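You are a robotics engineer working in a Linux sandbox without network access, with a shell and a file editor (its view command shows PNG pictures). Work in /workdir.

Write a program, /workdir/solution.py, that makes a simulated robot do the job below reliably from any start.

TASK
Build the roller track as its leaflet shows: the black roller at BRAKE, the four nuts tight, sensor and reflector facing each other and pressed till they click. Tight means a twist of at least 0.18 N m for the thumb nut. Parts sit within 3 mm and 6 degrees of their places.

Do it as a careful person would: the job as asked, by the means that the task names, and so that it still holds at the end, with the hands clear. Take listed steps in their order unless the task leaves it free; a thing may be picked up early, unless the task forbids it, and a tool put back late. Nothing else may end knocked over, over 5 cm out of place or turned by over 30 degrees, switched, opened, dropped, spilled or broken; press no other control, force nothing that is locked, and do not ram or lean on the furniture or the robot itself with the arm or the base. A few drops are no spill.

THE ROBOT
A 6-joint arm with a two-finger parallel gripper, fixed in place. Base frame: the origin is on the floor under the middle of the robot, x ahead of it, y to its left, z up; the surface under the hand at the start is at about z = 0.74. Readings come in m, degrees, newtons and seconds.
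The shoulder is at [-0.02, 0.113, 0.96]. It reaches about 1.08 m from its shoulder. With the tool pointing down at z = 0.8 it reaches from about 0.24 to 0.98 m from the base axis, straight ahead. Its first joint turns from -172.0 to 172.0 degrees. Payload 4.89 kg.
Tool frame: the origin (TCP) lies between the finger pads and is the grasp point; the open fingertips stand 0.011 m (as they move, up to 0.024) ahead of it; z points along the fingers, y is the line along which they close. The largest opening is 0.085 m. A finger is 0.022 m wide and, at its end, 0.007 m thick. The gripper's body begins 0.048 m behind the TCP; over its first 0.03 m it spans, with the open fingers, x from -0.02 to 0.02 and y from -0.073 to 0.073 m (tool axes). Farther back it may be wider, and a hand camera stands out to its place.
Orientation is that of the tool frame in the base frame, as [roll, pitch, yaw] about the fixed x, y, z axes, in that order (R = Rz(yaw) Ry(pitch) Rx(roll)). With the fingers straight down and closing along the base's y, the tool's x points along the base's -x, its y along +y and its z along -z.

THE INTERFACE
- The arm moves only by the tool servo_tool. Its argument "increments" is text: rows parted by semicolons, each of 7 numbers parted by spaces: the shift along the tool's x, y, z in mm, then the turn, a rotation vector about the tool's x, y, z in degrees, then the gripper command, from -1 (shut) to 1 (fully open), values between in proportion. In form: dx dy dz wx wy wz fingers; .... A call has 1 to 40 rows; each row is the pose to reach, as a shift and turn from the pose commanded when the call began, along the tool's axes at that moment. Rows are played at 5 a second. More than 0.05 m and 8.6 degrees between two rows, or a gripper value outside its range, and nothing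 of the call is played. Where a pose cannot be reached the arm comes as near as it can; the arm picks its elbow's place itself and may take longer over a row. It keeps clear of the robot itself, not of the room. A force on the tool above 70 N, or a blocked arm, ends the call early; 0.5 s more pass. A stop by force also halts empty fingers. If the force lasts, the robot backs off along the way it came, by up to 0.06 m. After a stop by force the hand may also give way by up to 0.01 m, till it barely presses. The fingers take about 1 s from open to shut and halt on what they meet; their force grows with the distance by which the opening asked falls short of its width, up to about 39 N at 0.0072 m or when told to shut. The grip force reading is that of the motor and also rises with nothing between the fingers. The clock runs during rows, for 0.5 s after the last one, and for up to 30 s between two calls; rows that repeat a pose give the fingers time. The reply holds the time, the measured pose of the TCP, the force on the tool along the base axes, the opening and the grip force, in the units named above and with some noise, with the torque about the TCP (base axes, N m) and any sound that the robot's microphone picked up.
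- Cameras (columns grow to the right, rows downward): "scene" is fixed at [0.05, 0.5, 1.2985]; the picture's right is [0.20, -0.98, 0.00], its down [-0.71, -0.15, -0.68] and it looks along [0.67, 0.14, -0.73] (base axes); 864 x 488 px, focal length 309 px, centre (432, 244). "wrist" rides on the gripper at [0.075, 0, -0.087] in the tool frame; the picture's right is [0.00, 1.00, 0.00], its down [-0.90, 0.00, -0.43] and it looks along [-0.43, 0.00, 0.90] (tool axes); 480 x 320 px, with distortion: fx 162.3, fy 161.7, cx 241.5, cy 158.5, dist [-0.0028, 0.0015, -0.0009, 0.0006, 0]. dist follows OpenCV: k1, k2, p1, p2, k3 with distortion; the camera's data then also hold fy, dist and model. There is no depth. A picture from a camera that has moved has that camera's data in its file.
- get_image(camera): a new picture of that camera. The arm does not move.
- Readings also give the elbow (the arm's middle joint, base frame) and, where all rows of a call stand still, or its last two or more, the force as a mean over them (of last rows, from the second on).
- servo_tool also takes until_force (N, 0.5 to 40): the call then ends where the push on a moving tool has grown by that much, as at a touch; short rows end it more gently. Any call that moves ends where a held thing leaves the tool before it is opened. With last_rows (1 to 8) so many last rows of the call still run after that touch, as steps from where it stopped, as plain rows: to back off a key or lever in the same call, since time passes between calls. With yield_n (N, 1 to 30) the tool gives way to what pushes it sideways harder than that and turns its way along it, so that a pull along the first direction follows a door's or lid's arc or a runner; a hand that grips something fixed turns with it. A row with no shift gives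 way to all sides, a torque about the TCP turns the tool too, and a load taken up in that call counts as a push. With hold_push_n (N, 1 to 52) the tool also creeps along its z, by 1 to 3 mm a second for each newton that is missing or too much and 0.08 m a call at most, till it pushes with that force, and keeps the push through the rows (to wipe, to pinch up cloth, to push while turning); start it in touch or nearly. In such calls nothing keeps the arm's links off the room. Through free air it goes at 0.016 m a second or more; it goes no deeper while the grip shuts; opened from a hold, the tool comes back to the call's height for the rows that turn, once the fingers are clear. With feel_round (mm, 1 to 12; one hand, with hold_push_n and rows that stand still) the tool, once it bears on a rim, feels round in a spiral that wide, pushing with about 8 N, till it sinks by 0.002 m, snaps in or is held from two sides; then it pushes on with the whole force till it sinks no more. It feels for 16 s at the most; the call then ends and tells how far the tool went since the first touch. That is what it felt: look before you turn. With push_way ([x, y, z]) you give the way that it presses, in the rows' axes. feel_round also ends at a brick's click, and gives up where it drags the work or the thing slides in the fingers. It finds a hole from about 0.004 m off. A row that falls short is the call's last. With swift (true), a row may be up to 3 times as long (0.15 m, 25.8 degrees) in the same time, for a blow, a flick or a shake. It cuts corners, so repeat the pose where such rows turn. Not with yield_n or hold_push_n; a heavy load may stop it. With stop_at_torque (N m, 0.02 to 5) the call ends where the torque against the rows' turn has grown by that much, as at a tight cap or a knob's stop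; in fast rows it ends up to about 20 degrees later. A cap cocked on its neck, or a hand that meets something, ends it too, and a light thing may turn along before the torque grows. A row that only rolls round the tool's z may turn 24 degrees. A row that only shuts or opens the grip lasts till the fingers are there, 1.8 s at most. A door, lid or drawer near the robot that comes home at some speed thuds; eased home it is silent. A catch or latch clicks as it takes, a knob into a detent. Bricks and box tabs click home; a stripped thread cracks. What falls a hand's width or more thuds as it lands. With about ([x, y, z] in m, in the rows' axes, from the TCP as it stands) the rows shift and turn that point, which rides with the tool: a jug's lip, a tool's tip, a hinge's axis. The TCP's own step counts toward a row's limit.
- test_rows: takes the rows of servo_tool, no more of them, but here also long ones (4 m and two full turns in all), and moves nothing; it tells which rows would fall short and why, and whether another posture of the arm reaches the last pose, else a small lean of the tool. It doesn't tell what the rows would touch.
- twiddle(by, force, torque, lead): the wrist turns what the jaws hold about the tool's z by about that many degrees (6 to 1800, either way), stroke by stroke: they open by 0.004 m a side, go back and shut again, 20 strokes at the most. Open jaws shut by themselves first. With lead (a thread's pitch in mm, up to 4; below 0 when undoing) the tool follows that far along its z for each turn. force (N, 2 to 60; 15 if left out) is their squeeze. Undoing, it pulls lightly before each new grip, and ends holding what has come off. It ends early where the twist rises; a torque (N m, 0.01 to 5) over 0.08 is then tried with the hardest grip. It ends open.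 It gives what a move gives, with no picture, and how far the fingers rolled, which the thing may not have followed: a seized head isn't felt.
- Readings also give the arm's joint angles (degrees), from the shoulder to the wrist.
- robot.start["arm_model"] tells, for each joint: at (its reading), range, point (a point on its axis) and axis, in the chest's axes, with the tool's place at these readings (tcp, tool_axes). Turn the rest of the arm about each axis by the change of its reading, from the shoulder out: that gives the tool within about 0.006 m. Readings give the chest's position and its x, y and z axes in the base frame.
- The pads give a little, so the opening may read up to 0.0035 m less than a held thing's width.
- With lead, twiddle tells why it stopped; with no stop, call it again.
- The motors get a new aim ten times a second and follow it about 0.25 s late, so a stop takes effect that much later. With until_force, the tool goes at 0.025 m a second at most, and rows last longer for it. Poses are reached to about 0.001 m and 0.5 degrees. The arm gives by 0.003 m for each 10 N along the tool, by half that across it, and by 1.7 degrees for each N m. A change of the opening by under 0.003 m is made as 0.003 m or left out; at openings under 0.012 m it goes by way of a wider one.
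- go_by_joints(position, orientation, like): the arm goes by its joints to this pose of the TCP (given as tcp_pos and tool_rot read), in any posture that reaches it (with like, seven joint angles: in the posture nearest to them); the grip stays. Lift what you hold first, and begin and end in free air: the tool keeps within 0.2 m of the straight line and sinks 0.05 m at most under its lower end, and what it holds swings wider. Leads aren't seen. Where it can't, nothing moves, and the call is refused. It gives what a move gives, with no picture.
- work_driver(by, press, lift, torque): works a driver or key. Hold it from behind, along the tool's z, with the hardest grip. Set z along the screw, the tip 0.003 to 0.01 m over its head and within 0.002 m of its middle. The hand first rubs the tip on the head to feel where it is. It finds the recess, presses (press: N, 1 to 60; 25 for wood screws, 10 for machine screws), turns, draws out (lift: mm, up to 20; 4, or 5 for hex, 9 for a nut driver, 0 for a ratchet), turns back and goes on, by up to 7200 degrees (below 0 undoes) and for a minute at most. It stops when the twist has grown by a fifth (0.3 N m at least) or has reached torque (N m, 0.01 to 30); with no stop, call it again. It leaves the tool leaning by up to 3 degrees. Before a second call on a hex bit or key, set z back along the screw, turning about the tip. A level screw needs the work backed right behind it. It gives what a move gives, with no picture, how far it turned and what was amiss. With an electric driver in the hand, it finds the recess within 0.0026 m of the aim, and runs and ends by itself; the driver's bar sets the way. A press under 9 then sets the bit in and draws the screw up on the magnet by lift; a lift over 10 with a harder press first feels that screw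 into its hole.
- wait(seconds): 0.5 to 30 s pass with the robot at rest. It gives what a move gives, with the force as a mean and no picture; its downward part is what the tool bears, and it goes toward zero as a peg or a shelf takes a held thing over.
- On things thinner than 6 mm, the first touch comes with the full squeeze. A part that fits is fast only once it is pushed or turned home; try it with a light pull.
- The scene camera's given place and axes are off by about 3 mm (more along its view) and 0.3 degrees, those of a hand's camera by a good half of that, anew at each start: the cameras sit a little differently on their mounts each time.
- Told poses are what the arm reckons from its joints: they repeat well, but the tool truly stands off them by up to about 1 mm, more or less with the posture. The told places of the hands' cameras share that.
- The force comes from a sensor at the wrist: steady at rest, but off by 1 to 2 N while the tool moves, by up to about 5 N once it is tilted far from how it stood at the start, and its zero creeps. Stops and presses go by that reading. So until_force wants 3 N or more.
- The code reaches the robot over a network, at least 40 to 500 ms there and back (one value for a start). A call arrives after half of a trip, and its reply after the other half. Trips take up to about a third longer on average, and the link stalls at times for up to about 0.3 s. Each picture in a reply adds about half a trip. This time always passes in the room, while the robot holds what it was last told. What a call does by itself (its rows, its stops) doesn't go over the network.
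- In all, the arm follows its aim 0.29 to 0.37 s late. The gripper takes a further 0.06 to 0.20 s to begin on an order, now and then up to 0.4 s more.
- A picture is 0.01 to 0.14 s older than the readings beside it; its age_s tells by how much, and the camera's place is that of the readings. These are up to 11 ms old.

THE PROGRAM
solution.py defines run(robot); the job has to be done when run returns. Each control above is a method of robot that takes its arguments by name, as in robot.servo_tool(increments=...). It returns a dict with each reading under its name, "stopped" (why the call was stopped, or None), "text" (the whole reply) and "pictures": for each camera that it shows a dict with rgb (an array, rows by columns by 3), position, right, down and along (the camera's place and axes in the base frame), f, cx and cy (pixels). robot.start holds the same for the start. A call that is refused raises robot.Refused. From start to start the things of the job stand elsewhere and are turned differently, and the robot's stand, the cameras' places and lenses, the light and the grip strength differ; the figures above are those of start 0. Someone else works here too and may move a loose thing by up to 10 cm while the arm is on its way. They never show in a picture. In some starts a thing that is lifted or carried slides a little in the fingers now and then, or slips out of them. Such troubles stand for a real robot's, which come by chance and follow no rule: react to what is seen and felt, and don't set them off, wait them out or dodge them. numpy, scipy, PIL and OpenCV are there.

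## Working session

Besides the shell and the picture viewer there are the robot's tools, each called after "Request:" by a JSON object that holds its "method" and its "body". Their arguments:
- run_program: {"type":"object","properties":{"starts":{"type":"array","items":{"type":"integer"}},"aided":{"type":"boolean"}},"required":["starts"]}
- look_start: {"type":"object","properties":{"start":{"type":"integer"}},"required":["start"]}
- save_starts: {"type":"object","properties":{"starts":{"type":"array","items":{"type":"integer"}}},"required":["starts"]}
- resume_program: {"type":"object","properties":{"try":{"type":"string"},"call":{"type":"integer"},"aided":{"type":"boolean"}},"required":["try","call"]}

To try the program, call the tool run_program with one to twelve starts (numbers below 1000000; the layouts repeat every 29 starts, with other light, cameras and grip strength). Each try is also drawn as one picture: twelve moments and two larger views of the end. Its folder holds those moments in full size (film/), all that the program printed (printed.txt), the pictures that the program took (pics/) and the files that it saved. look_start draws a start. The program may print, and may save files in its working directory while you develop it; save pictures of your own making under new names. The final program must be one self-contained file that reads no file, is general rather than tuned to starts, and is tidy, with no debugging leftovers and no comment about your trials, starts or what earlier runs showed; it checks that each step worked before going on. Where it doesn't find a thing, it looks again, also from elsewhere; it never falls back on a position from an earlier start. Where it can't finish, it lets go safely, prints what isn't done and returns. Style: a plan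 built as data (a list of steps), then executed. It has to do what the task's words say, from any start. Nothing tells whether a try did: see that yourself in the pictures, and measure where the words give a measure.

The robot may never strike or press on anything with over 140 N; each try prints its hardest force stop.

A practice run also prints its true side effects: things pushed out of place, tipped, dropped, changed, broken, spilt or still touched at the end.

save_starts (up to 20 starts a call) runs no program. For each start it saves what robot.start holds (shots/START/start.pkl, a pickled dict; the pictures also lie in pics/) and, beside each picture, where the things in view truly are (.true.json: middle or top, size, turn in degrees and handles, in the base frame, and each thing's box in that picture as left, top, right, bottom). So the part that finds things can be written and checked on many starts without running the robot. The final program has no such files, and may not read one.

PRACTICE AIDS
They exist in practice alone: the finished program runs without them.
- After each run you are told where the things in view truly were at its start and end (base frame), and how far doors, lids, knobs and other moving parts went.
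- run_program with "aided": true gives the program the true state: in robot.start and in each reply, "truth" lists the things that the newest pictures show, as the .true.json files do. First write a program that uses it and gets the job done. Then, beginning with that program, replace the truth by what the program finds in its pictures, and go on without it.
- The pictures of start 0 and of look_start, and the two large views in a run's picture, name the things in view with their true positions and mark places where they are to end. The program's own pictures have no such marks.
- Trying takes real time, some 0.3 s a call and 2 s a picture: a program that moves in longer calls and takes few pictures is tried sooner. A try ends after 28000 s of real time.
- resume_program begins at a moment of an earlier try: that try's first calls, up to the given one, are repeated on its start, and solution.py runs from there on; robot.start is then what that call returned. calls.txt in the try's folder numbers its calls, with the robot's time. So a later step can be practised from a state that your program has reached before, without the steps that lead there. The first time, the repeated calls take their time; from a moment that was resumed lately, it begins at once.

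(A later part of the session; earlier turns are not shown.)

Request:
{"method": "run_program", "body": {"starts": [4101,7777,12345,23456,50021,88888,131313,250008,400004,654321,808072,999001]}}

```text
start 4101: the program ran to its end; ended at 1119 s after 438 calls; force stops 0; side effects: none; picture: runs/047_start4101/film.png
truly, at the start (base frame, m): track frame middle [0.56, 0.605, 0.784], turned -38.0 degrees; black brake roller middle [0.343, 0.829, 0.761], turned -75.0 degrees; blue roller middle [0.311, 0.944, 0.761], turned -75.0 degrees; blue roller middle [0.327, 0.886, 0.761], turned -75.0 degrees; blue roller middle [0.358, 0.771, 0.761], turned -75.0 degrees; blue roller middle [0.734, 0.419, 0.761], turned -18.0 degrees; blue roller middle [0.791, 0.401, 0.761], turned -18.0 degrees; blue roller middle [0.848, 0.383, 0.761], turned -18.0 degrees; guide rail middle [0.437, 0.413, 0.748], turned 139.0 degrees; guide rail middle [0.431, 0.504, 0.748], turned -40.0 degrees; end stop middle [0.63, 0.205, 0.758], turned -54.0 degrees; thumb nut middle [0.219, 0.623, 0.747], turned -15.0 degrees; thumb nut middle [0.714, 0.159, 0.747], turned 156.0 degrees; thumb nut middle [0.247, 0.673, 0.747], turned -163.0 degrees; thumb nut middle [0.791, 0.243, 0.747], turned 4.0 degrees; light sensor middle [0.631, 0.336, 0.751], turned -25.0 degrees
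truly, at the end (base frame, m): track frame middle [0.56, 0.605, 0.784], turned -38.0 degrees; black brake roller middle [0.446, 0.696, 0.787], turned -38.0 degrees; blue roller middle [0.482, 0.667, 0.787], turned -38.0 degrees; blue roller middle [0.627, 0.554, 0.787], turned -38.0 degrees; blue roller middle [0.519, 0.639, 0.787], turned -38.0 degrees; blue roller middle [0.612, 0.56, 0.755], turned -83.0 degrees; blue roller middle [0.555, 0.61, 0.787], turned -38.0 degrees; blue roller middle [0.591, 0.582, 0.787], turned -38.0 degrees; guide rail middle [0.437, 0.413, 0.748], turned 139.0 degrees; guide rail middle [0.431, 0.504, 0.748], turned -40.0 degrees; end stop middle [0.63, 0.205, 0.758], turned -54.0 degrees; thumb nut middle [0.219, 0.623, 0.747], turned -15.0 degrees; thumb nut middle [0.714, 0.159, 0.747], turned 156.0 degrees; thumb nut middle [0.247, 0.673, 0.747], turned -163.0 degrees; thumb nut middle [0.791, 0.243, 0.747], turned 4.0 degrees; light sensor middle [0.631, 0.336, 0.751], turned -25.0 degrees
lay in the blue roller 2: stopped in row 8: the held thing left the tool
lay in the blue roller 6: no blue roller is to be seen
lay in the blue roller 6: no blue roller is to be seen
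lay in the blue roller 6: no blue roller is to be seen
lay in the blue roller 6: no blue roller is to be seen
lay in the blue roller 6: no blue roller is to be seen
lay in the blue roller 6: no blue roller is to be seen
Not done: lay in the blue roller 6, put on guide rail 1, put on guide rail 2, start thumb nut 1, tighten thumb nut 1, start thumb nut 2, tighten thumb nut 2, start thumb nut 3, tighten thumb nut 3, start thumb nut 4, tighten thumb nut 4, put on the end stop, put on the reflector, click the reflector home, put on the sensor, click the sensor home, clear the hand

start 7777: the program ran to its end; ended at 1680 s after 466 calls; force stops 0; side effects: none; picture: runs/047_start7777/film.png
truly, at the start (base frame, m): track frame middle [0.569, 0.521, 0.784], turned -44.0 degrees; black brake roller middle [0.253, 0.738, 0.761], turned -53.0 degrees; blue roller middle [0.181, 0.834, 0.761], turned -53.0 degrees; blue roller middle [0.217, 0.786, 0.761], turned -53.0 degrees; blue roller middle [0.289, 0.69, 0.761], turned -53.0 degrees; blue roller middle [0.833, 0.412, 0.761], turned -67.0 degrees; blue roller middle [0.856, 0.357, 0.761], turned -67.0 degrees; blue roller middle [0.879, 0.302, 0.761], turned -67.0 degrees; guide rail middle [0.448, 0.327, 0.748], turned 135.0 degrees; guide rail middle [0.445, 0.428, 0.748], turned -43.0 degrees; end stop middle [0.675, 0.135, 0.758], turned -52.0 degrees; thumb nut middle [0.27, 0.553, 0.747], turned 18.0 degrees; thumb nut middle [0.857, 0.117, 0.747], turned 29.0 degrees; thumb nut middle [0.365, 0.672, 0.747], turned 130.0 degrees; thumb nut middle [0.752, 0.276, 0.747], turned -97.0 degrees; light sensor middle [0.588, 0.262, 0.751], turned 43.0 degrees
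truly, at the end (base frame, m): track frame middle [0.569, 0.521, 0.784], turned -44.0 degrees; black brake roller middle [0.465, 0.624, 0.787], turned -44.0 degrees; blue roller middle [0.663, 0.431, 0.787], turned -44.0 degrees; blue roller middle [0.629, 0.464, 0.787], turned -44.0 degrees; blue roller middle [0.531, 0.559, 0.787], turned -44.0 degrees; blue roller middle [0.498, 0.591, 0.787], turned -44.0 degrees; blue roller middle [0.562, 0.525, 0.787], turned -44.0 degrees; blue roller middle [0.597, 0.495, 0.787], turned -44.0 degrees; guide rail middle [0.52, 0.484, 0.808], turned 136.0 degrees; guide rail middle [0.604, 0.57, 0.808], turned -44.0 degrees; end stop middle [0.689, 0.404, 0.802], turned -44.0 degrees; thumb nut middle [0.522, 0.65, 0.823], turned 10.0 degrees; thumb nut middle [0.687, 0.49, 0.823], turned 55.0 degrees; thumb nut middle [0.439, 0.564, 0.823], turned 103.0 degrees; thumb nut middle [0.604, 0.404, 0.823], turned -91.0 degrees; light sensor middle [0.554, 0.418, 0.822], turned -44.0 degrees
The roller track is built.

start 12345: the program ran to its end; ended at 1799 s after 529 calls; force stops 0; side effects: none; picture: runs/047_start12345/film.png
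truly, at the start (base frame, m): track frame middle [0.676, 0.571, 0.784], turned -43.0 degrees; black brake roller middle [0.478, 0.813, 0.761], turned -20.0 degrees; blue roller middle [0.365, 0.855, 0.761], turned -20.0 degrees; blue roller middle [0.422, 0.834, 0.761], turned -20.0 degrees; blue roller middle [0.534, 0.793, 0.761], turned -20.0 degrees; blue roller middle [0.842, 0.399, 0.761], turned -24.0 degrees; blue roller middle [0.896, 0.375, 0.761], turned -24.0 degrees; blue roller middle [0.951, 0.35, 0.761], turned -24.0 degrees; guide rail middle [0.507, 0.434, 0.748], turned -45.0 degrees; guide rail middle [0.545, 0.472, 0.748], turned -42.0 degrees; end stop middle [0.672, 0.224, 0.758], turned -171.0 degrees; thumb nut middle [0.297, 0.655, 0.747], turned -179.0 degrees; thumb nut middle [0.782, 0.091, 0.747], turned 94.0 degrees; thumb nut middle [0.424, 0.617, 0.747], turned 65.0 degrees; thumb nut middle [0.899, 0.117, 0.747], turned -121.0 degrees; light sensor middle [0.7, 0.291, 0.751], turned -31.0 degrees
truly, at the end (base frame, m): track frame middle [0.653, 0.548, 0.784], turned -43.0 degrees; black brake roller middle [0.547, 0.648, 0.787], turned -43.0 degrees; blue roller middle [0.714, 0.492, 0.787], turned -43.0 degrees; blue roller middle [0.749, 0.46, 0.787], turned -43.0 degrees; blue roller middle [0.68, 0.522, 0.787], turned -43.0 degrees; blue roller middle [0.614, 0.585, 0.787], turned -43.0 degrees; blue roller middle [0.648, 0.554, 0.787], turned -43.0 degrees; blue roller middle [0.58, 0.617, 0.787], turned -43.0 degrees; guide rail middle [0.606, 0.509, 0.808], turned -43.0 degrees; guide rail middle [0.688, 0.597, 0.808], turned -43.0 degrees; end stop middle [0.775, 0.433, 0.802], turned -43.0 degrees; thumb nut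 middle [0.522, 0.588, 0.823], turned 159.0 degrees; thumb nut middle [0.772, 0.519, 0.823], turned 109.0 degrees; thumb nut middle [0.603, 0.676, 0.823], turned 39.0 degrees; thumb nut middle [0.69, 0.431, 0.823], turned -114.0 degrees; light sensor middle [0.64, 0.445, 0.822], turned -43.0 degrees
put on guide rail 2: stopped in row 4: the held thing left the tool
put on guide rail 2: stopped in row 4: the held thing left the tool
The roller track is built.

start 23456: the program ran to its end; ended at 1653 s after 492 calls; force stops 0; side effects: none; picture: runs/047_start23456/film.png
truly, at the start (base frame, m): track frame middle [0.588, 0.516, 0.784], turned -46.0 degrees; black brake roller middle [0.413, 0.763, 0.761], turned -43.0 degrees; blue roller middle [0.325, 0.846, 0.761], turned -43.0 degrees; blue roller middle [0.369, 0.805, 0.761], turned -43.0 degrees; blue roller middle [0.456, 0.722, 0.761], turned -43.0 degrees; blue roller middle [0.751, 0.355, 0.761], turned -44.0 degrees; blue roller middle [0.794, 0.314, 0.761], turned -44.0 degrees; blue roller middle [0.837, 0.272, 0.761], turned -44.0 degrees; guide rail middle [0.477, 0.262, 0.748], turned -39.0 degrees; guide rail middle [0.455, 0.403, 0.748], turned -58.0 degrees; end stop middle [0.896, 0.196, 0.758], turned 148.0 degrees; thumb nut middle [0.235, 0.573, 0.747], turned -96.0 degrees; thumb nut middle [0.687, 0.139, 0.747], turned 60.0 degrees; thumb nut middle [0.362, 0.64, 0.747], turned 125.0 degrees; thumb nut middle [0.787, 0.081, 0.747], turned 70.0 degrees; light sensor middle [0.61, 0.273, 0.751], turned 93.0 degrees
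truly, at the end (base frame, m): track frame middle [0.588, 0.516, 0.784], turned -46.0 degrees; black brake roller middle [0.486, 0.621, 0.787], turned -46.0 degrees; blue roller middle [0.678, 0.422, 0.787], turned -46.0 degrees; blue roller middle [0.645, 0.455, 0.787], turned -46.0 degrees; blue roller middle [0.581, 0.521, 0.787], turned -46.0 degrees; blue roller middle [0.518, 0.587, 0.787], turned -46.0 degrees; blue roller middle [0.55, 0.554, 0.787], turned -46.0 degrees; blue roller middle [0.613, 0.488, 0.787], turned -46.0 degrees; guide rail middle [0.538, 0.481, 0.808], turned -46.0 degrees; guide rail middle [0.625, 0.564, 0.808], turned -46.0 degrees; end stop middle [0.704, 0.394, 0.802], turned 134.0 degrees; thumb nut middle [0.619, 0.397, 0.823], turned -145.0 degrees; thumb nut middle [0.546, 0.646, 0.823], turned 98.0 degrees; thumb nut middle [0.459, 0.563, 0.823], turned 105.0 degrees; thumb nut middle [0.705, 0.48, 0.823], turned 96.0 degrees; light sensor middle [0.569, 0.414, 0.822], turned -46.0 degrees
The roller track is built.

start 50021: the program ran to its end; ended at 2005 s after 590 calls; force stops 0; side effects: none; picture: runs/047_start50021/film.png
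truly, at the start (base frame, m): track frame middle [0.629, 0.53, 0.784], turned -46.0 degrees; black brake roller middle [0.338, 0.708, 0.761], turned -72.0 degrees; blue roller middle [0.301, 0.822, 0.761], turned -72.0 degrees; blue roller middle [0.319, 0.765, 0.761], turned -72.0 degrees; blue roller middle [0.356, 0.651, 0.761], turned -72.0 degrees; blue roller middle [0.815, 0.351, 0.761], turned -42.0 degrees; blue roller middle [0.86, 0.311, 0.761], turned -42.0 degrees; blue roller middle [0.905, 0.271, 0.761], turned -42.0 degrees; guide rail middle [0.493, 0.346, 0.748], turned -43.0 degrees; guide rail middle [0.514, 0.455, 0.748], turned -43.0 degrees; end stop middle [0.739, 0.094, 0.758], turned 88.0 degrees; thumb nut middle [0.238, 0.613, 0.747], turned -135.0 degrees; thumb nut middle [0.809, 0.024, 0.747], turned 142.0 degrees; thumb nut middle [0.386, 0.504, 0.747], turned -30.0 degrees; thumb nut middle [0.767, 0.228, 0.747], turned 126.0 degrees; light sensor middle [0.673, 0.262, 0.751], turned 167.0 degrees
truly, at the end (base frame, m): track frame middle [0.628, 0.53, 0.784], turned -46.0 degrees; black brake roller middle [0.527, 0.635, 0.787], turned -46.0 degrees; blue roller middle [0.72, 0.438, 0.787], turned -46.0 degrees; blue roller middle [0.656, 0.504, 0.787], turned -46.0 degrees; blue roller middle [0.592, 0.569, 0.787], turned -46.0 degrees; blue roller middle [0.56, 0.602, 0.787], turned -46.0 degrees; blue roller middle [0.624, 0.536, 0.787], turned -46.0 degrees; blue roller middle [0.687, 0.471, 0.787], turned -46.0 degrees; guide rail middle [0.58, 0.493, 0.808], turned -46.0 degrees; guide rail middle [0.665, 0.578, 0.808], turned -46.0 degrees; end stop middle [0.746, 0.41, 0.802], turned 134.0 degrees; thumb nut middle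 [0.66, 0.412, 0.823], turned -177.0 degrees; thumb nut middle [0.746, 0.495, 0.823], turned 157.0 degrees; thumb nut middle [0.5, 0.576, 0.823], turned -43.0 degrees; thumb nut middle [0.586, 0.66, 0.823], turned 158.0 degrees; light sensor middle [0.611, 0.428, 0.822], turned -46.0 degrees
lay in the blue roller 3: stopped in row 6: the held thing left the tool
put on the sensor: stopped in row 20: the held thing left the tool
put on the sensor: stopped in row 6: the held thing left the tool
The roller track is built.

start 88888: the program ran to its end; ended at 1615 s after 480 calls; force stops 0; side effects: none; picture: runs/047_start88888/film.png
truly, at the start (base frame, m): track frame middle [0.604, 0.459, 0.784], turned 129.0 degrees; black brake roller middle [0.385, 0.729, 0.761], turned -40.0 degrees; blue roller middle [0.293, 0.806, 0.761], turned -40.0 degrees; blue roller middle [0.339, 0.767, 0.761], turned -40.0 degrees; blue roller middle [0.431, 0.691, 0.761], turned -40.0 degrees; blue roller middle [0.8, 0.312, 0.761], turned -49.0 degrees; blue roller middle [0.839, 0.266, 0.761], turned -49.0 degrees; blue roller middle [0.878, 0.221, 0.761], turned -49.0 degrees; guide rail middle [0.475, 0.322, 0.748], turned -44.0 degrees; guide rail middle [0.491, 0.357, 0.748], turned -46.0 degrees; end stop middle [0.985, 0.136, 0.758], turned 76.0 degrees; thumb nut middle [0.252, 0.534, 0.747], turned 144.0 degrees; thumb nut middle [0.717, 0.042, 0.747], turned 135.0 degrees; thumb nut middle [0.324, 0.54, 0.747], turned 142.0 degrees; thumb nut middle [0.679, 0.105, 0.747], turned -152.0 degrees; light sensor middle [0.643, 0.184, 0.751], turned 91.0 degrees
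truly, at the end (base frame, m): track frame middle [0.603, 0.459, 0.784], turned 129.0 degrees; black brake roller middle [0.695, 0.346, 0.787], turned -51.0 degrees; blue roller middle [0.522, 0.561, 0.787], turned -51.0 degrees; blue roller middle [0.551, 0.524, 0.787], turned -51.0 degrees; blue roller middle [0.638, 0.417, 0.787], turned -51.0 degrees; blue roller middle [0.667, 0.382, 0.787], turned -51.0 degrees; blue roller middle [0.608, 0.453, 0.787], turned -51.0 degrees; blue roller middle [0.579, 0.488, 0.787], turned -51.0 degrees; guide rail middle [0.655, 0.49, 0.808], turned -51.0 degrees; guide rail middle [0.562, 0.414, 0.808], turned -51.0 degrees; end stop middle [0.497, 0.59, 0.802], turned 129.0 degrees; thumb nut middle [0.634, 0.325, 0.823], turned 87.0 degrees; thumb nut middle [0.583, 0.58, 0.823], turned 162.0 degrees; thumb nut middle [0.727, 0.401, 0.823], turned 91.0 degrees; thumb nut middle [0.489, 0.504, 0.823], turned -115.0 degrees; light sensor middle [0.63, 0.559, 0.822], turned 129.0 degrees
The roller track is built.

start 131313: the program ran to its end; ended at 1884 s after 578 calls; force stops 0; side effects: none; picture: runs/047_start131313/film.png
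truly, at the start (base frame, m): track frame middle [0.576, 0.683, 0.784], turned -47.0 degrees; black brake roller middle [0.268, 0.886, 0.761], turned -7.0 degrees; blue roller middle [0.149, 0.9, 0.761], turned -7.0 degrees; blue roller middle [0.209, 0.893, 0.761], turned -7.0 degrees; blue roller middle [0.328, 0.879, 0.761], turned -7.0 degrees; blue roller middle [0.813, 0.538, 0.761], turned -42.0 degrees; blue roller middle [0.857, 0.498, 0.761], turned -42.0 degrees; blue roller middle [0.902, 0.458, 0.761], turned -42.0 degrees; guide rail middle [0.4, 0.513, 0.748], turned -44.0 degrees; guide rail middle [0.464, 0.542, 0.748], turned 128.0 degrees; end stop middle [0.524, 0.356, 0.758], turned -66.0 degrees; thumb nut middle [0.28, 0.705, 0.747], turned -65.0 degrees; thumb nut middle [0.644, 0.349, 0.747], turned -66.0 degrees; thumb nut middle [0.244, 0.646, 0.747], turned 127.0 degrees; thumb nut middle [0.77, 0.354, 0.747], turned 84.0 degrees; light sensor middle [0.694, 0.396, 0.751], turned 25.0 degrees
truly, at the end (base frame, m): track frame middle [0.55, 0.65, 0.784], turned -47.0 degrees; black brake roller middle [0.45, 0.756, 0.787], turned -47.0 degrees; blue roller middle [0.639, 0.555, 0.787], turned -47.0 degrees; blue roller middle [0.607, 0.59, 0.787], turned -47.0 degrees; blue roller middle [0.544, 0.656, 0.787], turned -47.0 degrees; blue roller middle [0.482, 0.723, 0.787], turned -47.0 degrees; blue roller middle [0.575, 0.622, 0.787], turned -47.0 degrees; blue roller middle [0.512, 0.69, 0.787], turned -47.0 degrees; guide rail middle [0.5, 0.614, 0.808], turned -47.0 degrees; guide rail middle [0.587, 0.697, 0.808], turned 133.0 degrees; end stop middle [0.665, 0.528, 0.802], turned -47.0 degrees; thumb nut middle [0.422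, 0.699, 0.823], turned -87.0 degrees; thumb nut middle [0.51, 0.781, 0.823], turned -48.0 degrees; thumb nut middle [0.667, 0.613, 0.823], turned 102.0 degrees; thumb nut middle [0.579, 0.531, 0.823], turned 93.0 degrees; light sensor middle [0.53, 0.548, 0.822], turned -47.0 degrees
lay in the black roller at BRAKE: stopped in row 8: the held thing left the tool
put on guide rail 2: stopped in row 8: the held thing left the tool
start thumb nut 4: the fingers missed the thumb nut
The roller track is built.

start 250008: the program ran to its end; ended at 1671 s after 480 calls; force stops 0; side effects: none; picture: runs/047_start250008/film.png
truly, at the start (base frame, m): track frame middle [0.669, 0.535, 0.784], turned -52.0 degrees; black brake roller middle [0.488, 0.799, 0.761], turned -21.0 degrees; blue roller middle [0.377, 0.843, 0.761], turned -21.0 degrees; blue roller middle [0.432, 0.821, 0.761], turned -21.0 degrees; blue roller middle [0.544, 0.778, 0.761], turned -21.0 degrees; blue roller middle [0.913, 0.365, 0.761], turned -56.0 degrees; blue roller middle [0.946, 0.315, 0.761], turned -56.0 degrees; blue roller middle [0.98, 0.266, 0.761], turned -56.0 degrees; guide rail middle [0.543, 0.387, 0.748], turned 132.0 degrees; guide rail middle [0.562, 0.428, 0.748], turned -46.0 degrees; end stop middle [0.68, 0.226, 0.758], turned -167.0 degrees; thumb nut middle [0.32, 0.656, 0.747], turned -157.0 degrees; thumb nut middle [0.846, 0.112, 0.747], turned 132.0 degrees; thumb nut middle [0.388, 0.671, 0.747], turned -75.0 degrees; thumb nut middle [0.859, 0.207, 0.747], turned 59.0 degrees; light sensor middle [0.798, 0.295, 0.751], turned -109.0 degrees
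truly, at the end (base frame, m): track frame middle [0.669, 0.535, 0.784], turned -52.0 degrees; black brake roller middle [0.579, 0.651, 0.787], turned -52.0 degrees; blue roller middle [0.75, 0.434, 0.787], turned -52.0 degrees; blue roller middle [0.721, 0.47, 0.787], turned -52.0 degrees; blue roller middle [0.665, 0.542, 0.787], turned -52.0 degrees; blue roller middle [0.636, 0.578, 0.787], turned -51.0 degrees; blue roller middle [0.692, 0.506, 0.787], turned -52.0 degrees; blue roller middle [0.606, 0.613, 0.787], turned -51.0 degrees; guide rail middle [0.616, 0.504, 0.808], turned 128.0 degrees; guide rail middle [0.711, 0.579, 0.808], turned -51.0 degrees; end stop middle [0.773, 0.404, 0.802], turned -52.0 degrees; thumb nut middle [0.639, 0.669, 0.823], turned 178.0 degrees; thumb nut middle [0.782, 0.489, 0.823], turned 148.0 degrees; thumb nut middle [0.545, 0.594, 0.823], turned -89.0 degrees; thumb nut middle [0.688, 0.414, 0.823], turned 65.0 degrees; light sensor middle [0.641, 0.435, 0.822], turned -51.0 degrees
The roller track is built.

start 400004: the program ran to its end; ended at 1756 s after 543 calls; force stops 0; side effects: none; picture: runs/047_start400004/film.png
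truly, at the start (base frame, m): track frame middle [0.536, 0.656, 0.784], turned -49.0 degrees; black brake roller middle [0.19, 0.805, 0.761], turned -67.0 degrees; blue roller middle [0.143, 0.915, 0.761], turned -67.0 degrees; blue roller middle [0.166, 0.86, 0.761], turned -67.0 degrees; blue roller middle [0.213, 0.749, 0.761], turned -67.0 degrees; blue roller middle [0.711, 0.456, 0.761], turned -43.0 degrees; blue roller middle [0.755, 0.415, 0.761], turned -43.0 degrees; blue roller middle [0.799, 0.373, 0.761], turned -43.0 degrees; guide rail middle [0.319, 0.523, 0.748], turned 137.0 degrees; guide rail middle [0.426, 0.525, 0.748], turned -44.0 degrees; end stop middle [0.737, 0.242, 0.758], turned -79.0 degrees; thumb nut middle [0.111, 0.665, 0.747], turned -148.0 degrees; thumb nut middle [0.604, 0.337, 0.747], turned -131.0 degrees; thumb nut middle [0.287, 0.693, 0.747], turned -118.0 degrees; thumb nut middle [0.634, 0.226, 0.747], turned 24.0 degrees; light sensor middle [0.556, 0.368, 0.751], turned 113.0 degrees
truly, at the end (base frame, m): track frame middle [0.531, 0.65, 0.784], turned -49.0 degrees; black brake roller middle [0.436, 0.76, 0.787], turned -49.0 degrees; blue roller middle [0.617, 0.552, 0.787], turned -49.0 degrees; blue roller middle [0.586, 0.587, 0.787], turned -49.0 degrees; blue roller middle [0.497, 0.691, 0.787], turned -49.0 degrees; blue roller middle [0.467, 0.726, 0.787], turned -49.0 degrees; blue roller middle [0.557, 0.621, 0.787], turned -49.0 degrees; blue roller middle [0.527, 0.656, 0.787], turned -49.0 degrees; guide rail middle [0.48, 0.617, 0.808], turned 131.0 degrees; guide rail middle [0.571, 0.694, 0.808], turned -49.0 degrees; end stop middle [0.641, 0.523, 0.802], turned -49.0 degrees; thumb nut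 middle [0.555, 0.53, 0.823], turned 149.0 degrees; thumb nut middle [0.496, 0.782, 0.823], turned -115.0 degrees; thumb nut middle [0.405, 0.704, 0.823], turned -118.0 degrees; thumb nut middle [0.646, 0.608, 0.823], turned 32.0 degrees; light sensor middle [0.507, 0.549, 0.822], turned -50.0 degrees
lay in the blue roller 2: stopped in row 7: the held thing left the tool
put on guide rail 1: stopped in row 8: the held thing left the tool
put on guide rail 2: the fingers missed the guide rail
put on guide rail 2: stopped in row 4: the held thing left the tool
The roller track is built.

start 654321: the program ran to its end; ended at 1772 s after 613 calls; force stops 0; side effects: none; picture: runs/047_start654321/film.png
truly, at the start (base frame, m): track frame middle [0.441, 0.528, 0.784], turned -46.0 degrees; black brake roller middle [0.319, 0.835, 0.761], turned -38.0 degrees; blue roller middle [0.225, 0.909, 0.761], turned -38.0 degrees; blue roller middle [0.272, 0.872, 0.761], turned -38.0 degrees; blue roller middle [0.367, 0.798, 0.761], turned -38.0 degrees; blue roller middle [0.743, 0.43, 0.761], turned -43.0 degrees; blue roller middle [0.787, 0.389, 0.761], turned -43.0 degrees; blue roller middle [0.831, 0.348, 0.761], turned -43.0 degrees; guide rail middle [0.377, 0.297, 0.748], turned -37.0 degrees; guide rail middle [0.368, 0.404, 0.748], turned -50.0 degrees; end stop middle [0.656, 0.205, 0.758], turned -78.0 degrees; thumb nut middle [0.202, 0.522, 0.747], turned 152.0 degrees; thumb nut middle [0.495, 0.151, 0.747], turned 34.0 degrees; thumb nut middle [0.254, 0.708, 0.747], turned 10.0 degrees; thumb nut middle [0.777, 0.223, 0.747], turned 124.0 degrees; light sensor middle [0.603, 0.373, 0.751], turned 63.0 degrees
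truly, at the end (base frame, m): track frame middle [0.44, 0.527, 0.784], turned -46.0 degrees; black brake roller middle [0.338, 0.632, 0.787], turned -45.0 degrees; blue roller middle [0.499, 0.468, 0.787], turned -46.0 degrees; blue roller middle [0.403, 0.567, 0.787], turned -46.0 degrees; blue roller middle [0.37, 0.6, 0.787], turned -46.0 degrees; blue roller middle [0.434, 0.534, 0.787], turned -46.0 degrees; blue roller middle [0.467, 0.5, 0.787], turned -46.0 degrees; blue roller middle [0.531, 0.434, 0.787], turned -46.0 degrees; guide rail middle [0.391, 0.491, 0.808], turned -46.0 degrees; guide rail middle [0.478, 0.575, 0.808], turned -46.0 degrees; end stop middle [0.656, 0.205, 0.758], turned -78.0 degrees; thumb nut middle [0.311, 0.574, 0.823], turned 133.0 degrees; thumb nut middle [0.397, 0.658, 0.823], turned 72.0 degrees; thumb nut middle [0.431, 0.725, 0.747], turned -168.0 degrees; thumb nut middle [0.471, 0.409, 0.823], turned 133.0 degrees; light sensor middle [0.603, 0.373, 0.751], turned 63.0 degrees
lay in the blue roller 3: stopped in row 6: the held thing left the tool
put on guide rail 1: stopped in row 6: the held thing left the tool
start thumb nut 2: stopped in row 7: the held thing left the tool
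start thumb nut 4: no thumb nut is to be seen
start thumb nut 4: no thumb nut is to be seen
start thumb nut 4: no thumb nut is to be seen
start thumb nut 4: no thumb nut is to be seen
start thumb nut 4: no thumb nut is to be seen
start thumb nut 4: no thumb nut is to be seen
Not done: start thumb nut 4, tighten thumb nut 4, put on the end stop, put on the reflector, click the reflector home, put on the sensor, click the sensor home, clear the hand

start 808072: the program ran to its end; ended at 1611 s after 472 calls; force stops 0; side effects: none; picture: runs/047_start808072/film.png
truly, at the start (base frame, m): track frame middle [0.56, 0.604, 0.784], turned 138.0 degrees; black brake roller middle [0.292, 0.838, 0.761], turned -47.0 degrees; blue roller middle [0.211, 0.926, 0.761], turned -47.0 degrees; blue roller middle [0.252, 0.882, 0.761], turned -47.0 degrees; blue roller middle [0.333, 0.794, 0.761], turned -47.0 degrees; blue roller middle [0.787, 0.418, 0.761], turned -53.0 degrees; blue roller middle [0.822, 0.37, 0.761], turned -53.0 degrees; blue roller middle [0.858, 0.322, 0.761], turned -53.0 degrees; guide rail middle [0.373, 0.429, 0.748], turned -44.0 degrees; guide rail middle [0.428, 0.491, 0.748], turned -34.0 degrees; end stop middle [0.738, 0.104, 0.758], turned 166.0 degrees; thumb nut middle [0.246, 0.569, 0.747], turned 162.0 degrees; thumb nut middle [0.654, 0.345, 0.747], turned 41.0 degrees; thumb nut middle [0.308, 0.633, 0.747], turned 162.0 degrees; thumb nut middle [0.775, 0.263, 0.747], turned -165.0 degrees; light sensor middle [0.61, 0.314, 0.751], turned -71.0 degrees
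truly, at the end (base frame, m): track frame middle [0.56, 0.604, 0.784], turned 137.0 degrees; black brake roller middle [0.667, 0.505, 0.787], turned -43.0 degrees; blue roller middle [0.465, 0.692, 0.787], turned -43.0 degrees; blue roller middle [0.499, 0.661, 0.787], turned -43.0 degrees; blue roller middle [0.6, 0.567, 0.787], turned -43.0 degrees; blue roller middle [0.635, 0.536, 0.787], turned -43.0 degrees; blue roller middle [0.566, 0.599, 0.787], turned -43.0 degrees; blue roller middle [0.532, 0.629, 0.787], turned -43.0 degrees; guide rail middle [0.606, 0.643, 0.808], turned -43.0 degrees; guide rail middle [0.525, 0.554, 0.808], turned -43.0 degrees; end stop middle [0.437, 0.718, 0.802], turned -43.0 degrees; thumb nut middle [0.522, 0.72, 0.823], turned 156.0 degrees; thumb nut middle [0.691, 0.565, 0.823], turned 52.0 degrees; thumb nut middle [0.61, 0.476, 0.823], turned 129.0 degrees; thumb nut middle [0.441, 0.632, 0.823], turned -134.0 degrees; light sensor middle [0.572, 0.707, 0.822], turned 137.0 degrees
The roller track is built.

start 999001: the program ran to its end; ended at 1680 s after 514 calls; force stops 0; side effects: none; picture: runs/047_start999001/film.png
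truly, at the start (base frame, m): track frame middle [0.549, 0.559, 0.784], turned -46.0 degrees; black brake roller middle [0.283, 0.753, 0.761], turned -62.0 degrees; blue roller middle [0.226, 0.859, 0.761], turned -62.0 degrees; blue roller middle [0.254, 0.806, 0.761], turned -62.0 degrees; blue roller middle [0.311, 0.701, 0.761], turned -62.0 degrees; blue roller middle [0.741, 0.358, 0.761], turned -44.0 degrees; blue roller middle [0.784, 0.317, 0.761], turned -44.0 degrees; blue roller middle [0.827, 0.275, 0.761], turned -44.0 degrees; guide rail middle [0.408, 0.324, 0.748], turned 134.0 degrees; guide rail middle [0.512, 0.334, 0.748], turned 134.0 degrees; end stop middle [0.58, 0.198, 0.758], turned 34.0 degrees; thumb nut middle [0.243, 0.513, 0.747], turned -110.0 degrees; thumb nut middle [0.682, 0.144, 0.747], turned -111.0 degrees; thumb nut middle [0.377, 0.527, 0.747], turned 61.0 degrees; thumb nut middle [0.781, 0.15, 0.747], turned 171.0 degrees; light sensor middle [0.623, 0.304, 0.751], turned 55.0 degrees
truly, at the end (base frame, m): track frame middle [0.548, 0.559, 0.784], turned -46.0 degrees; black brake roller middle [0.448, 0.665, 0.787], turned -46.0 degrees; blue roller middle [0.638, 0.465, 0.787], turned -46.0 degrees; blue roller middle [0.575, 0.531, 0.787], turned -46.0 degrees; blue roller middle [0.511, 0.598, 0.787], turned -46.0 degrees; blue roller middle [0.48, 0.632, 0.787], turned -46.0 degrees; blue roller middle [0.543, 0.565, 0.787], turned -46.0 degrees; blue roller middle [0.607, 0.499, 0.787], turned -46.0 degrees; guide rail middle [0.5, 0.524, 0.808], turned 134.0 degrees; guide rail middle [0.587, 0.606, 0.808], turned 134.0 degrees; end stop middle [0.664, 0.438, 0.802], turned 134.0 degrees; thumb nut middle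 [0.507, 0.69, 0.823], turned -137.0 degrees; thumb nut middle [0.579, 0.44, 0.823], turned -83.0 degrees; thumb nut middle [0.42, 0.607, 0.823], turned 64.0 degrees; thumb nut middle [0.666, 0.523, 0.823], turned -170.0 degrees; light sensor middle [0.53, 0.457, 0.822], turned -46.0 degrees
lay in the black roller at BRAKE: stopped in row 5: the held thing left the tool
The roller track is built.
```

```bash
cd /workdir; md5sum solution.py; wc -l solution.py src/*; ls runs | tail -15; cat dev/fin.py
```

```text
ef6d117ed370fcefc0bd7edc106ab943  solution.py
  1590 solution.py
   180 src/a_geom.py
   216 src/b_parts.py
   362 src/c_see.py
   118 src/d_arm.py
   142 src/e_bench.py
   578 src/f_job.py
    70 src/z_debug.py
  3256 total
046_start233
046_start234
046_start235
047_start12345
047_start131313
047_start23456
047_start250008
047_start400004
047_start4101
047_start50021
047_start654321
047_start7777
047_start808072
047_start88888
047_start999001
# close-ups of the last pictures of runs: sensor and reflector
from lib import *
ims=[]
for a in sys.argv[1:]:
  for r in sorted(glob.glob('/workdir/runs/'+a+'*')):
    fs=sorted(glob.glob(r+'/pics/*wrist.png'))
    im=np.array(Image.open(fs[-1]).convert('RGB'))[20:230,120:360]
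    im=cv2.resize(im,None,fx=2,fy=2,interpolation=cv2.INTER_CUBIC); cv2.putText(im,os.path.basename(r),(4,16),0,.55,(255,0,255),1); ims.append(im)
sheet(ims,3)
```

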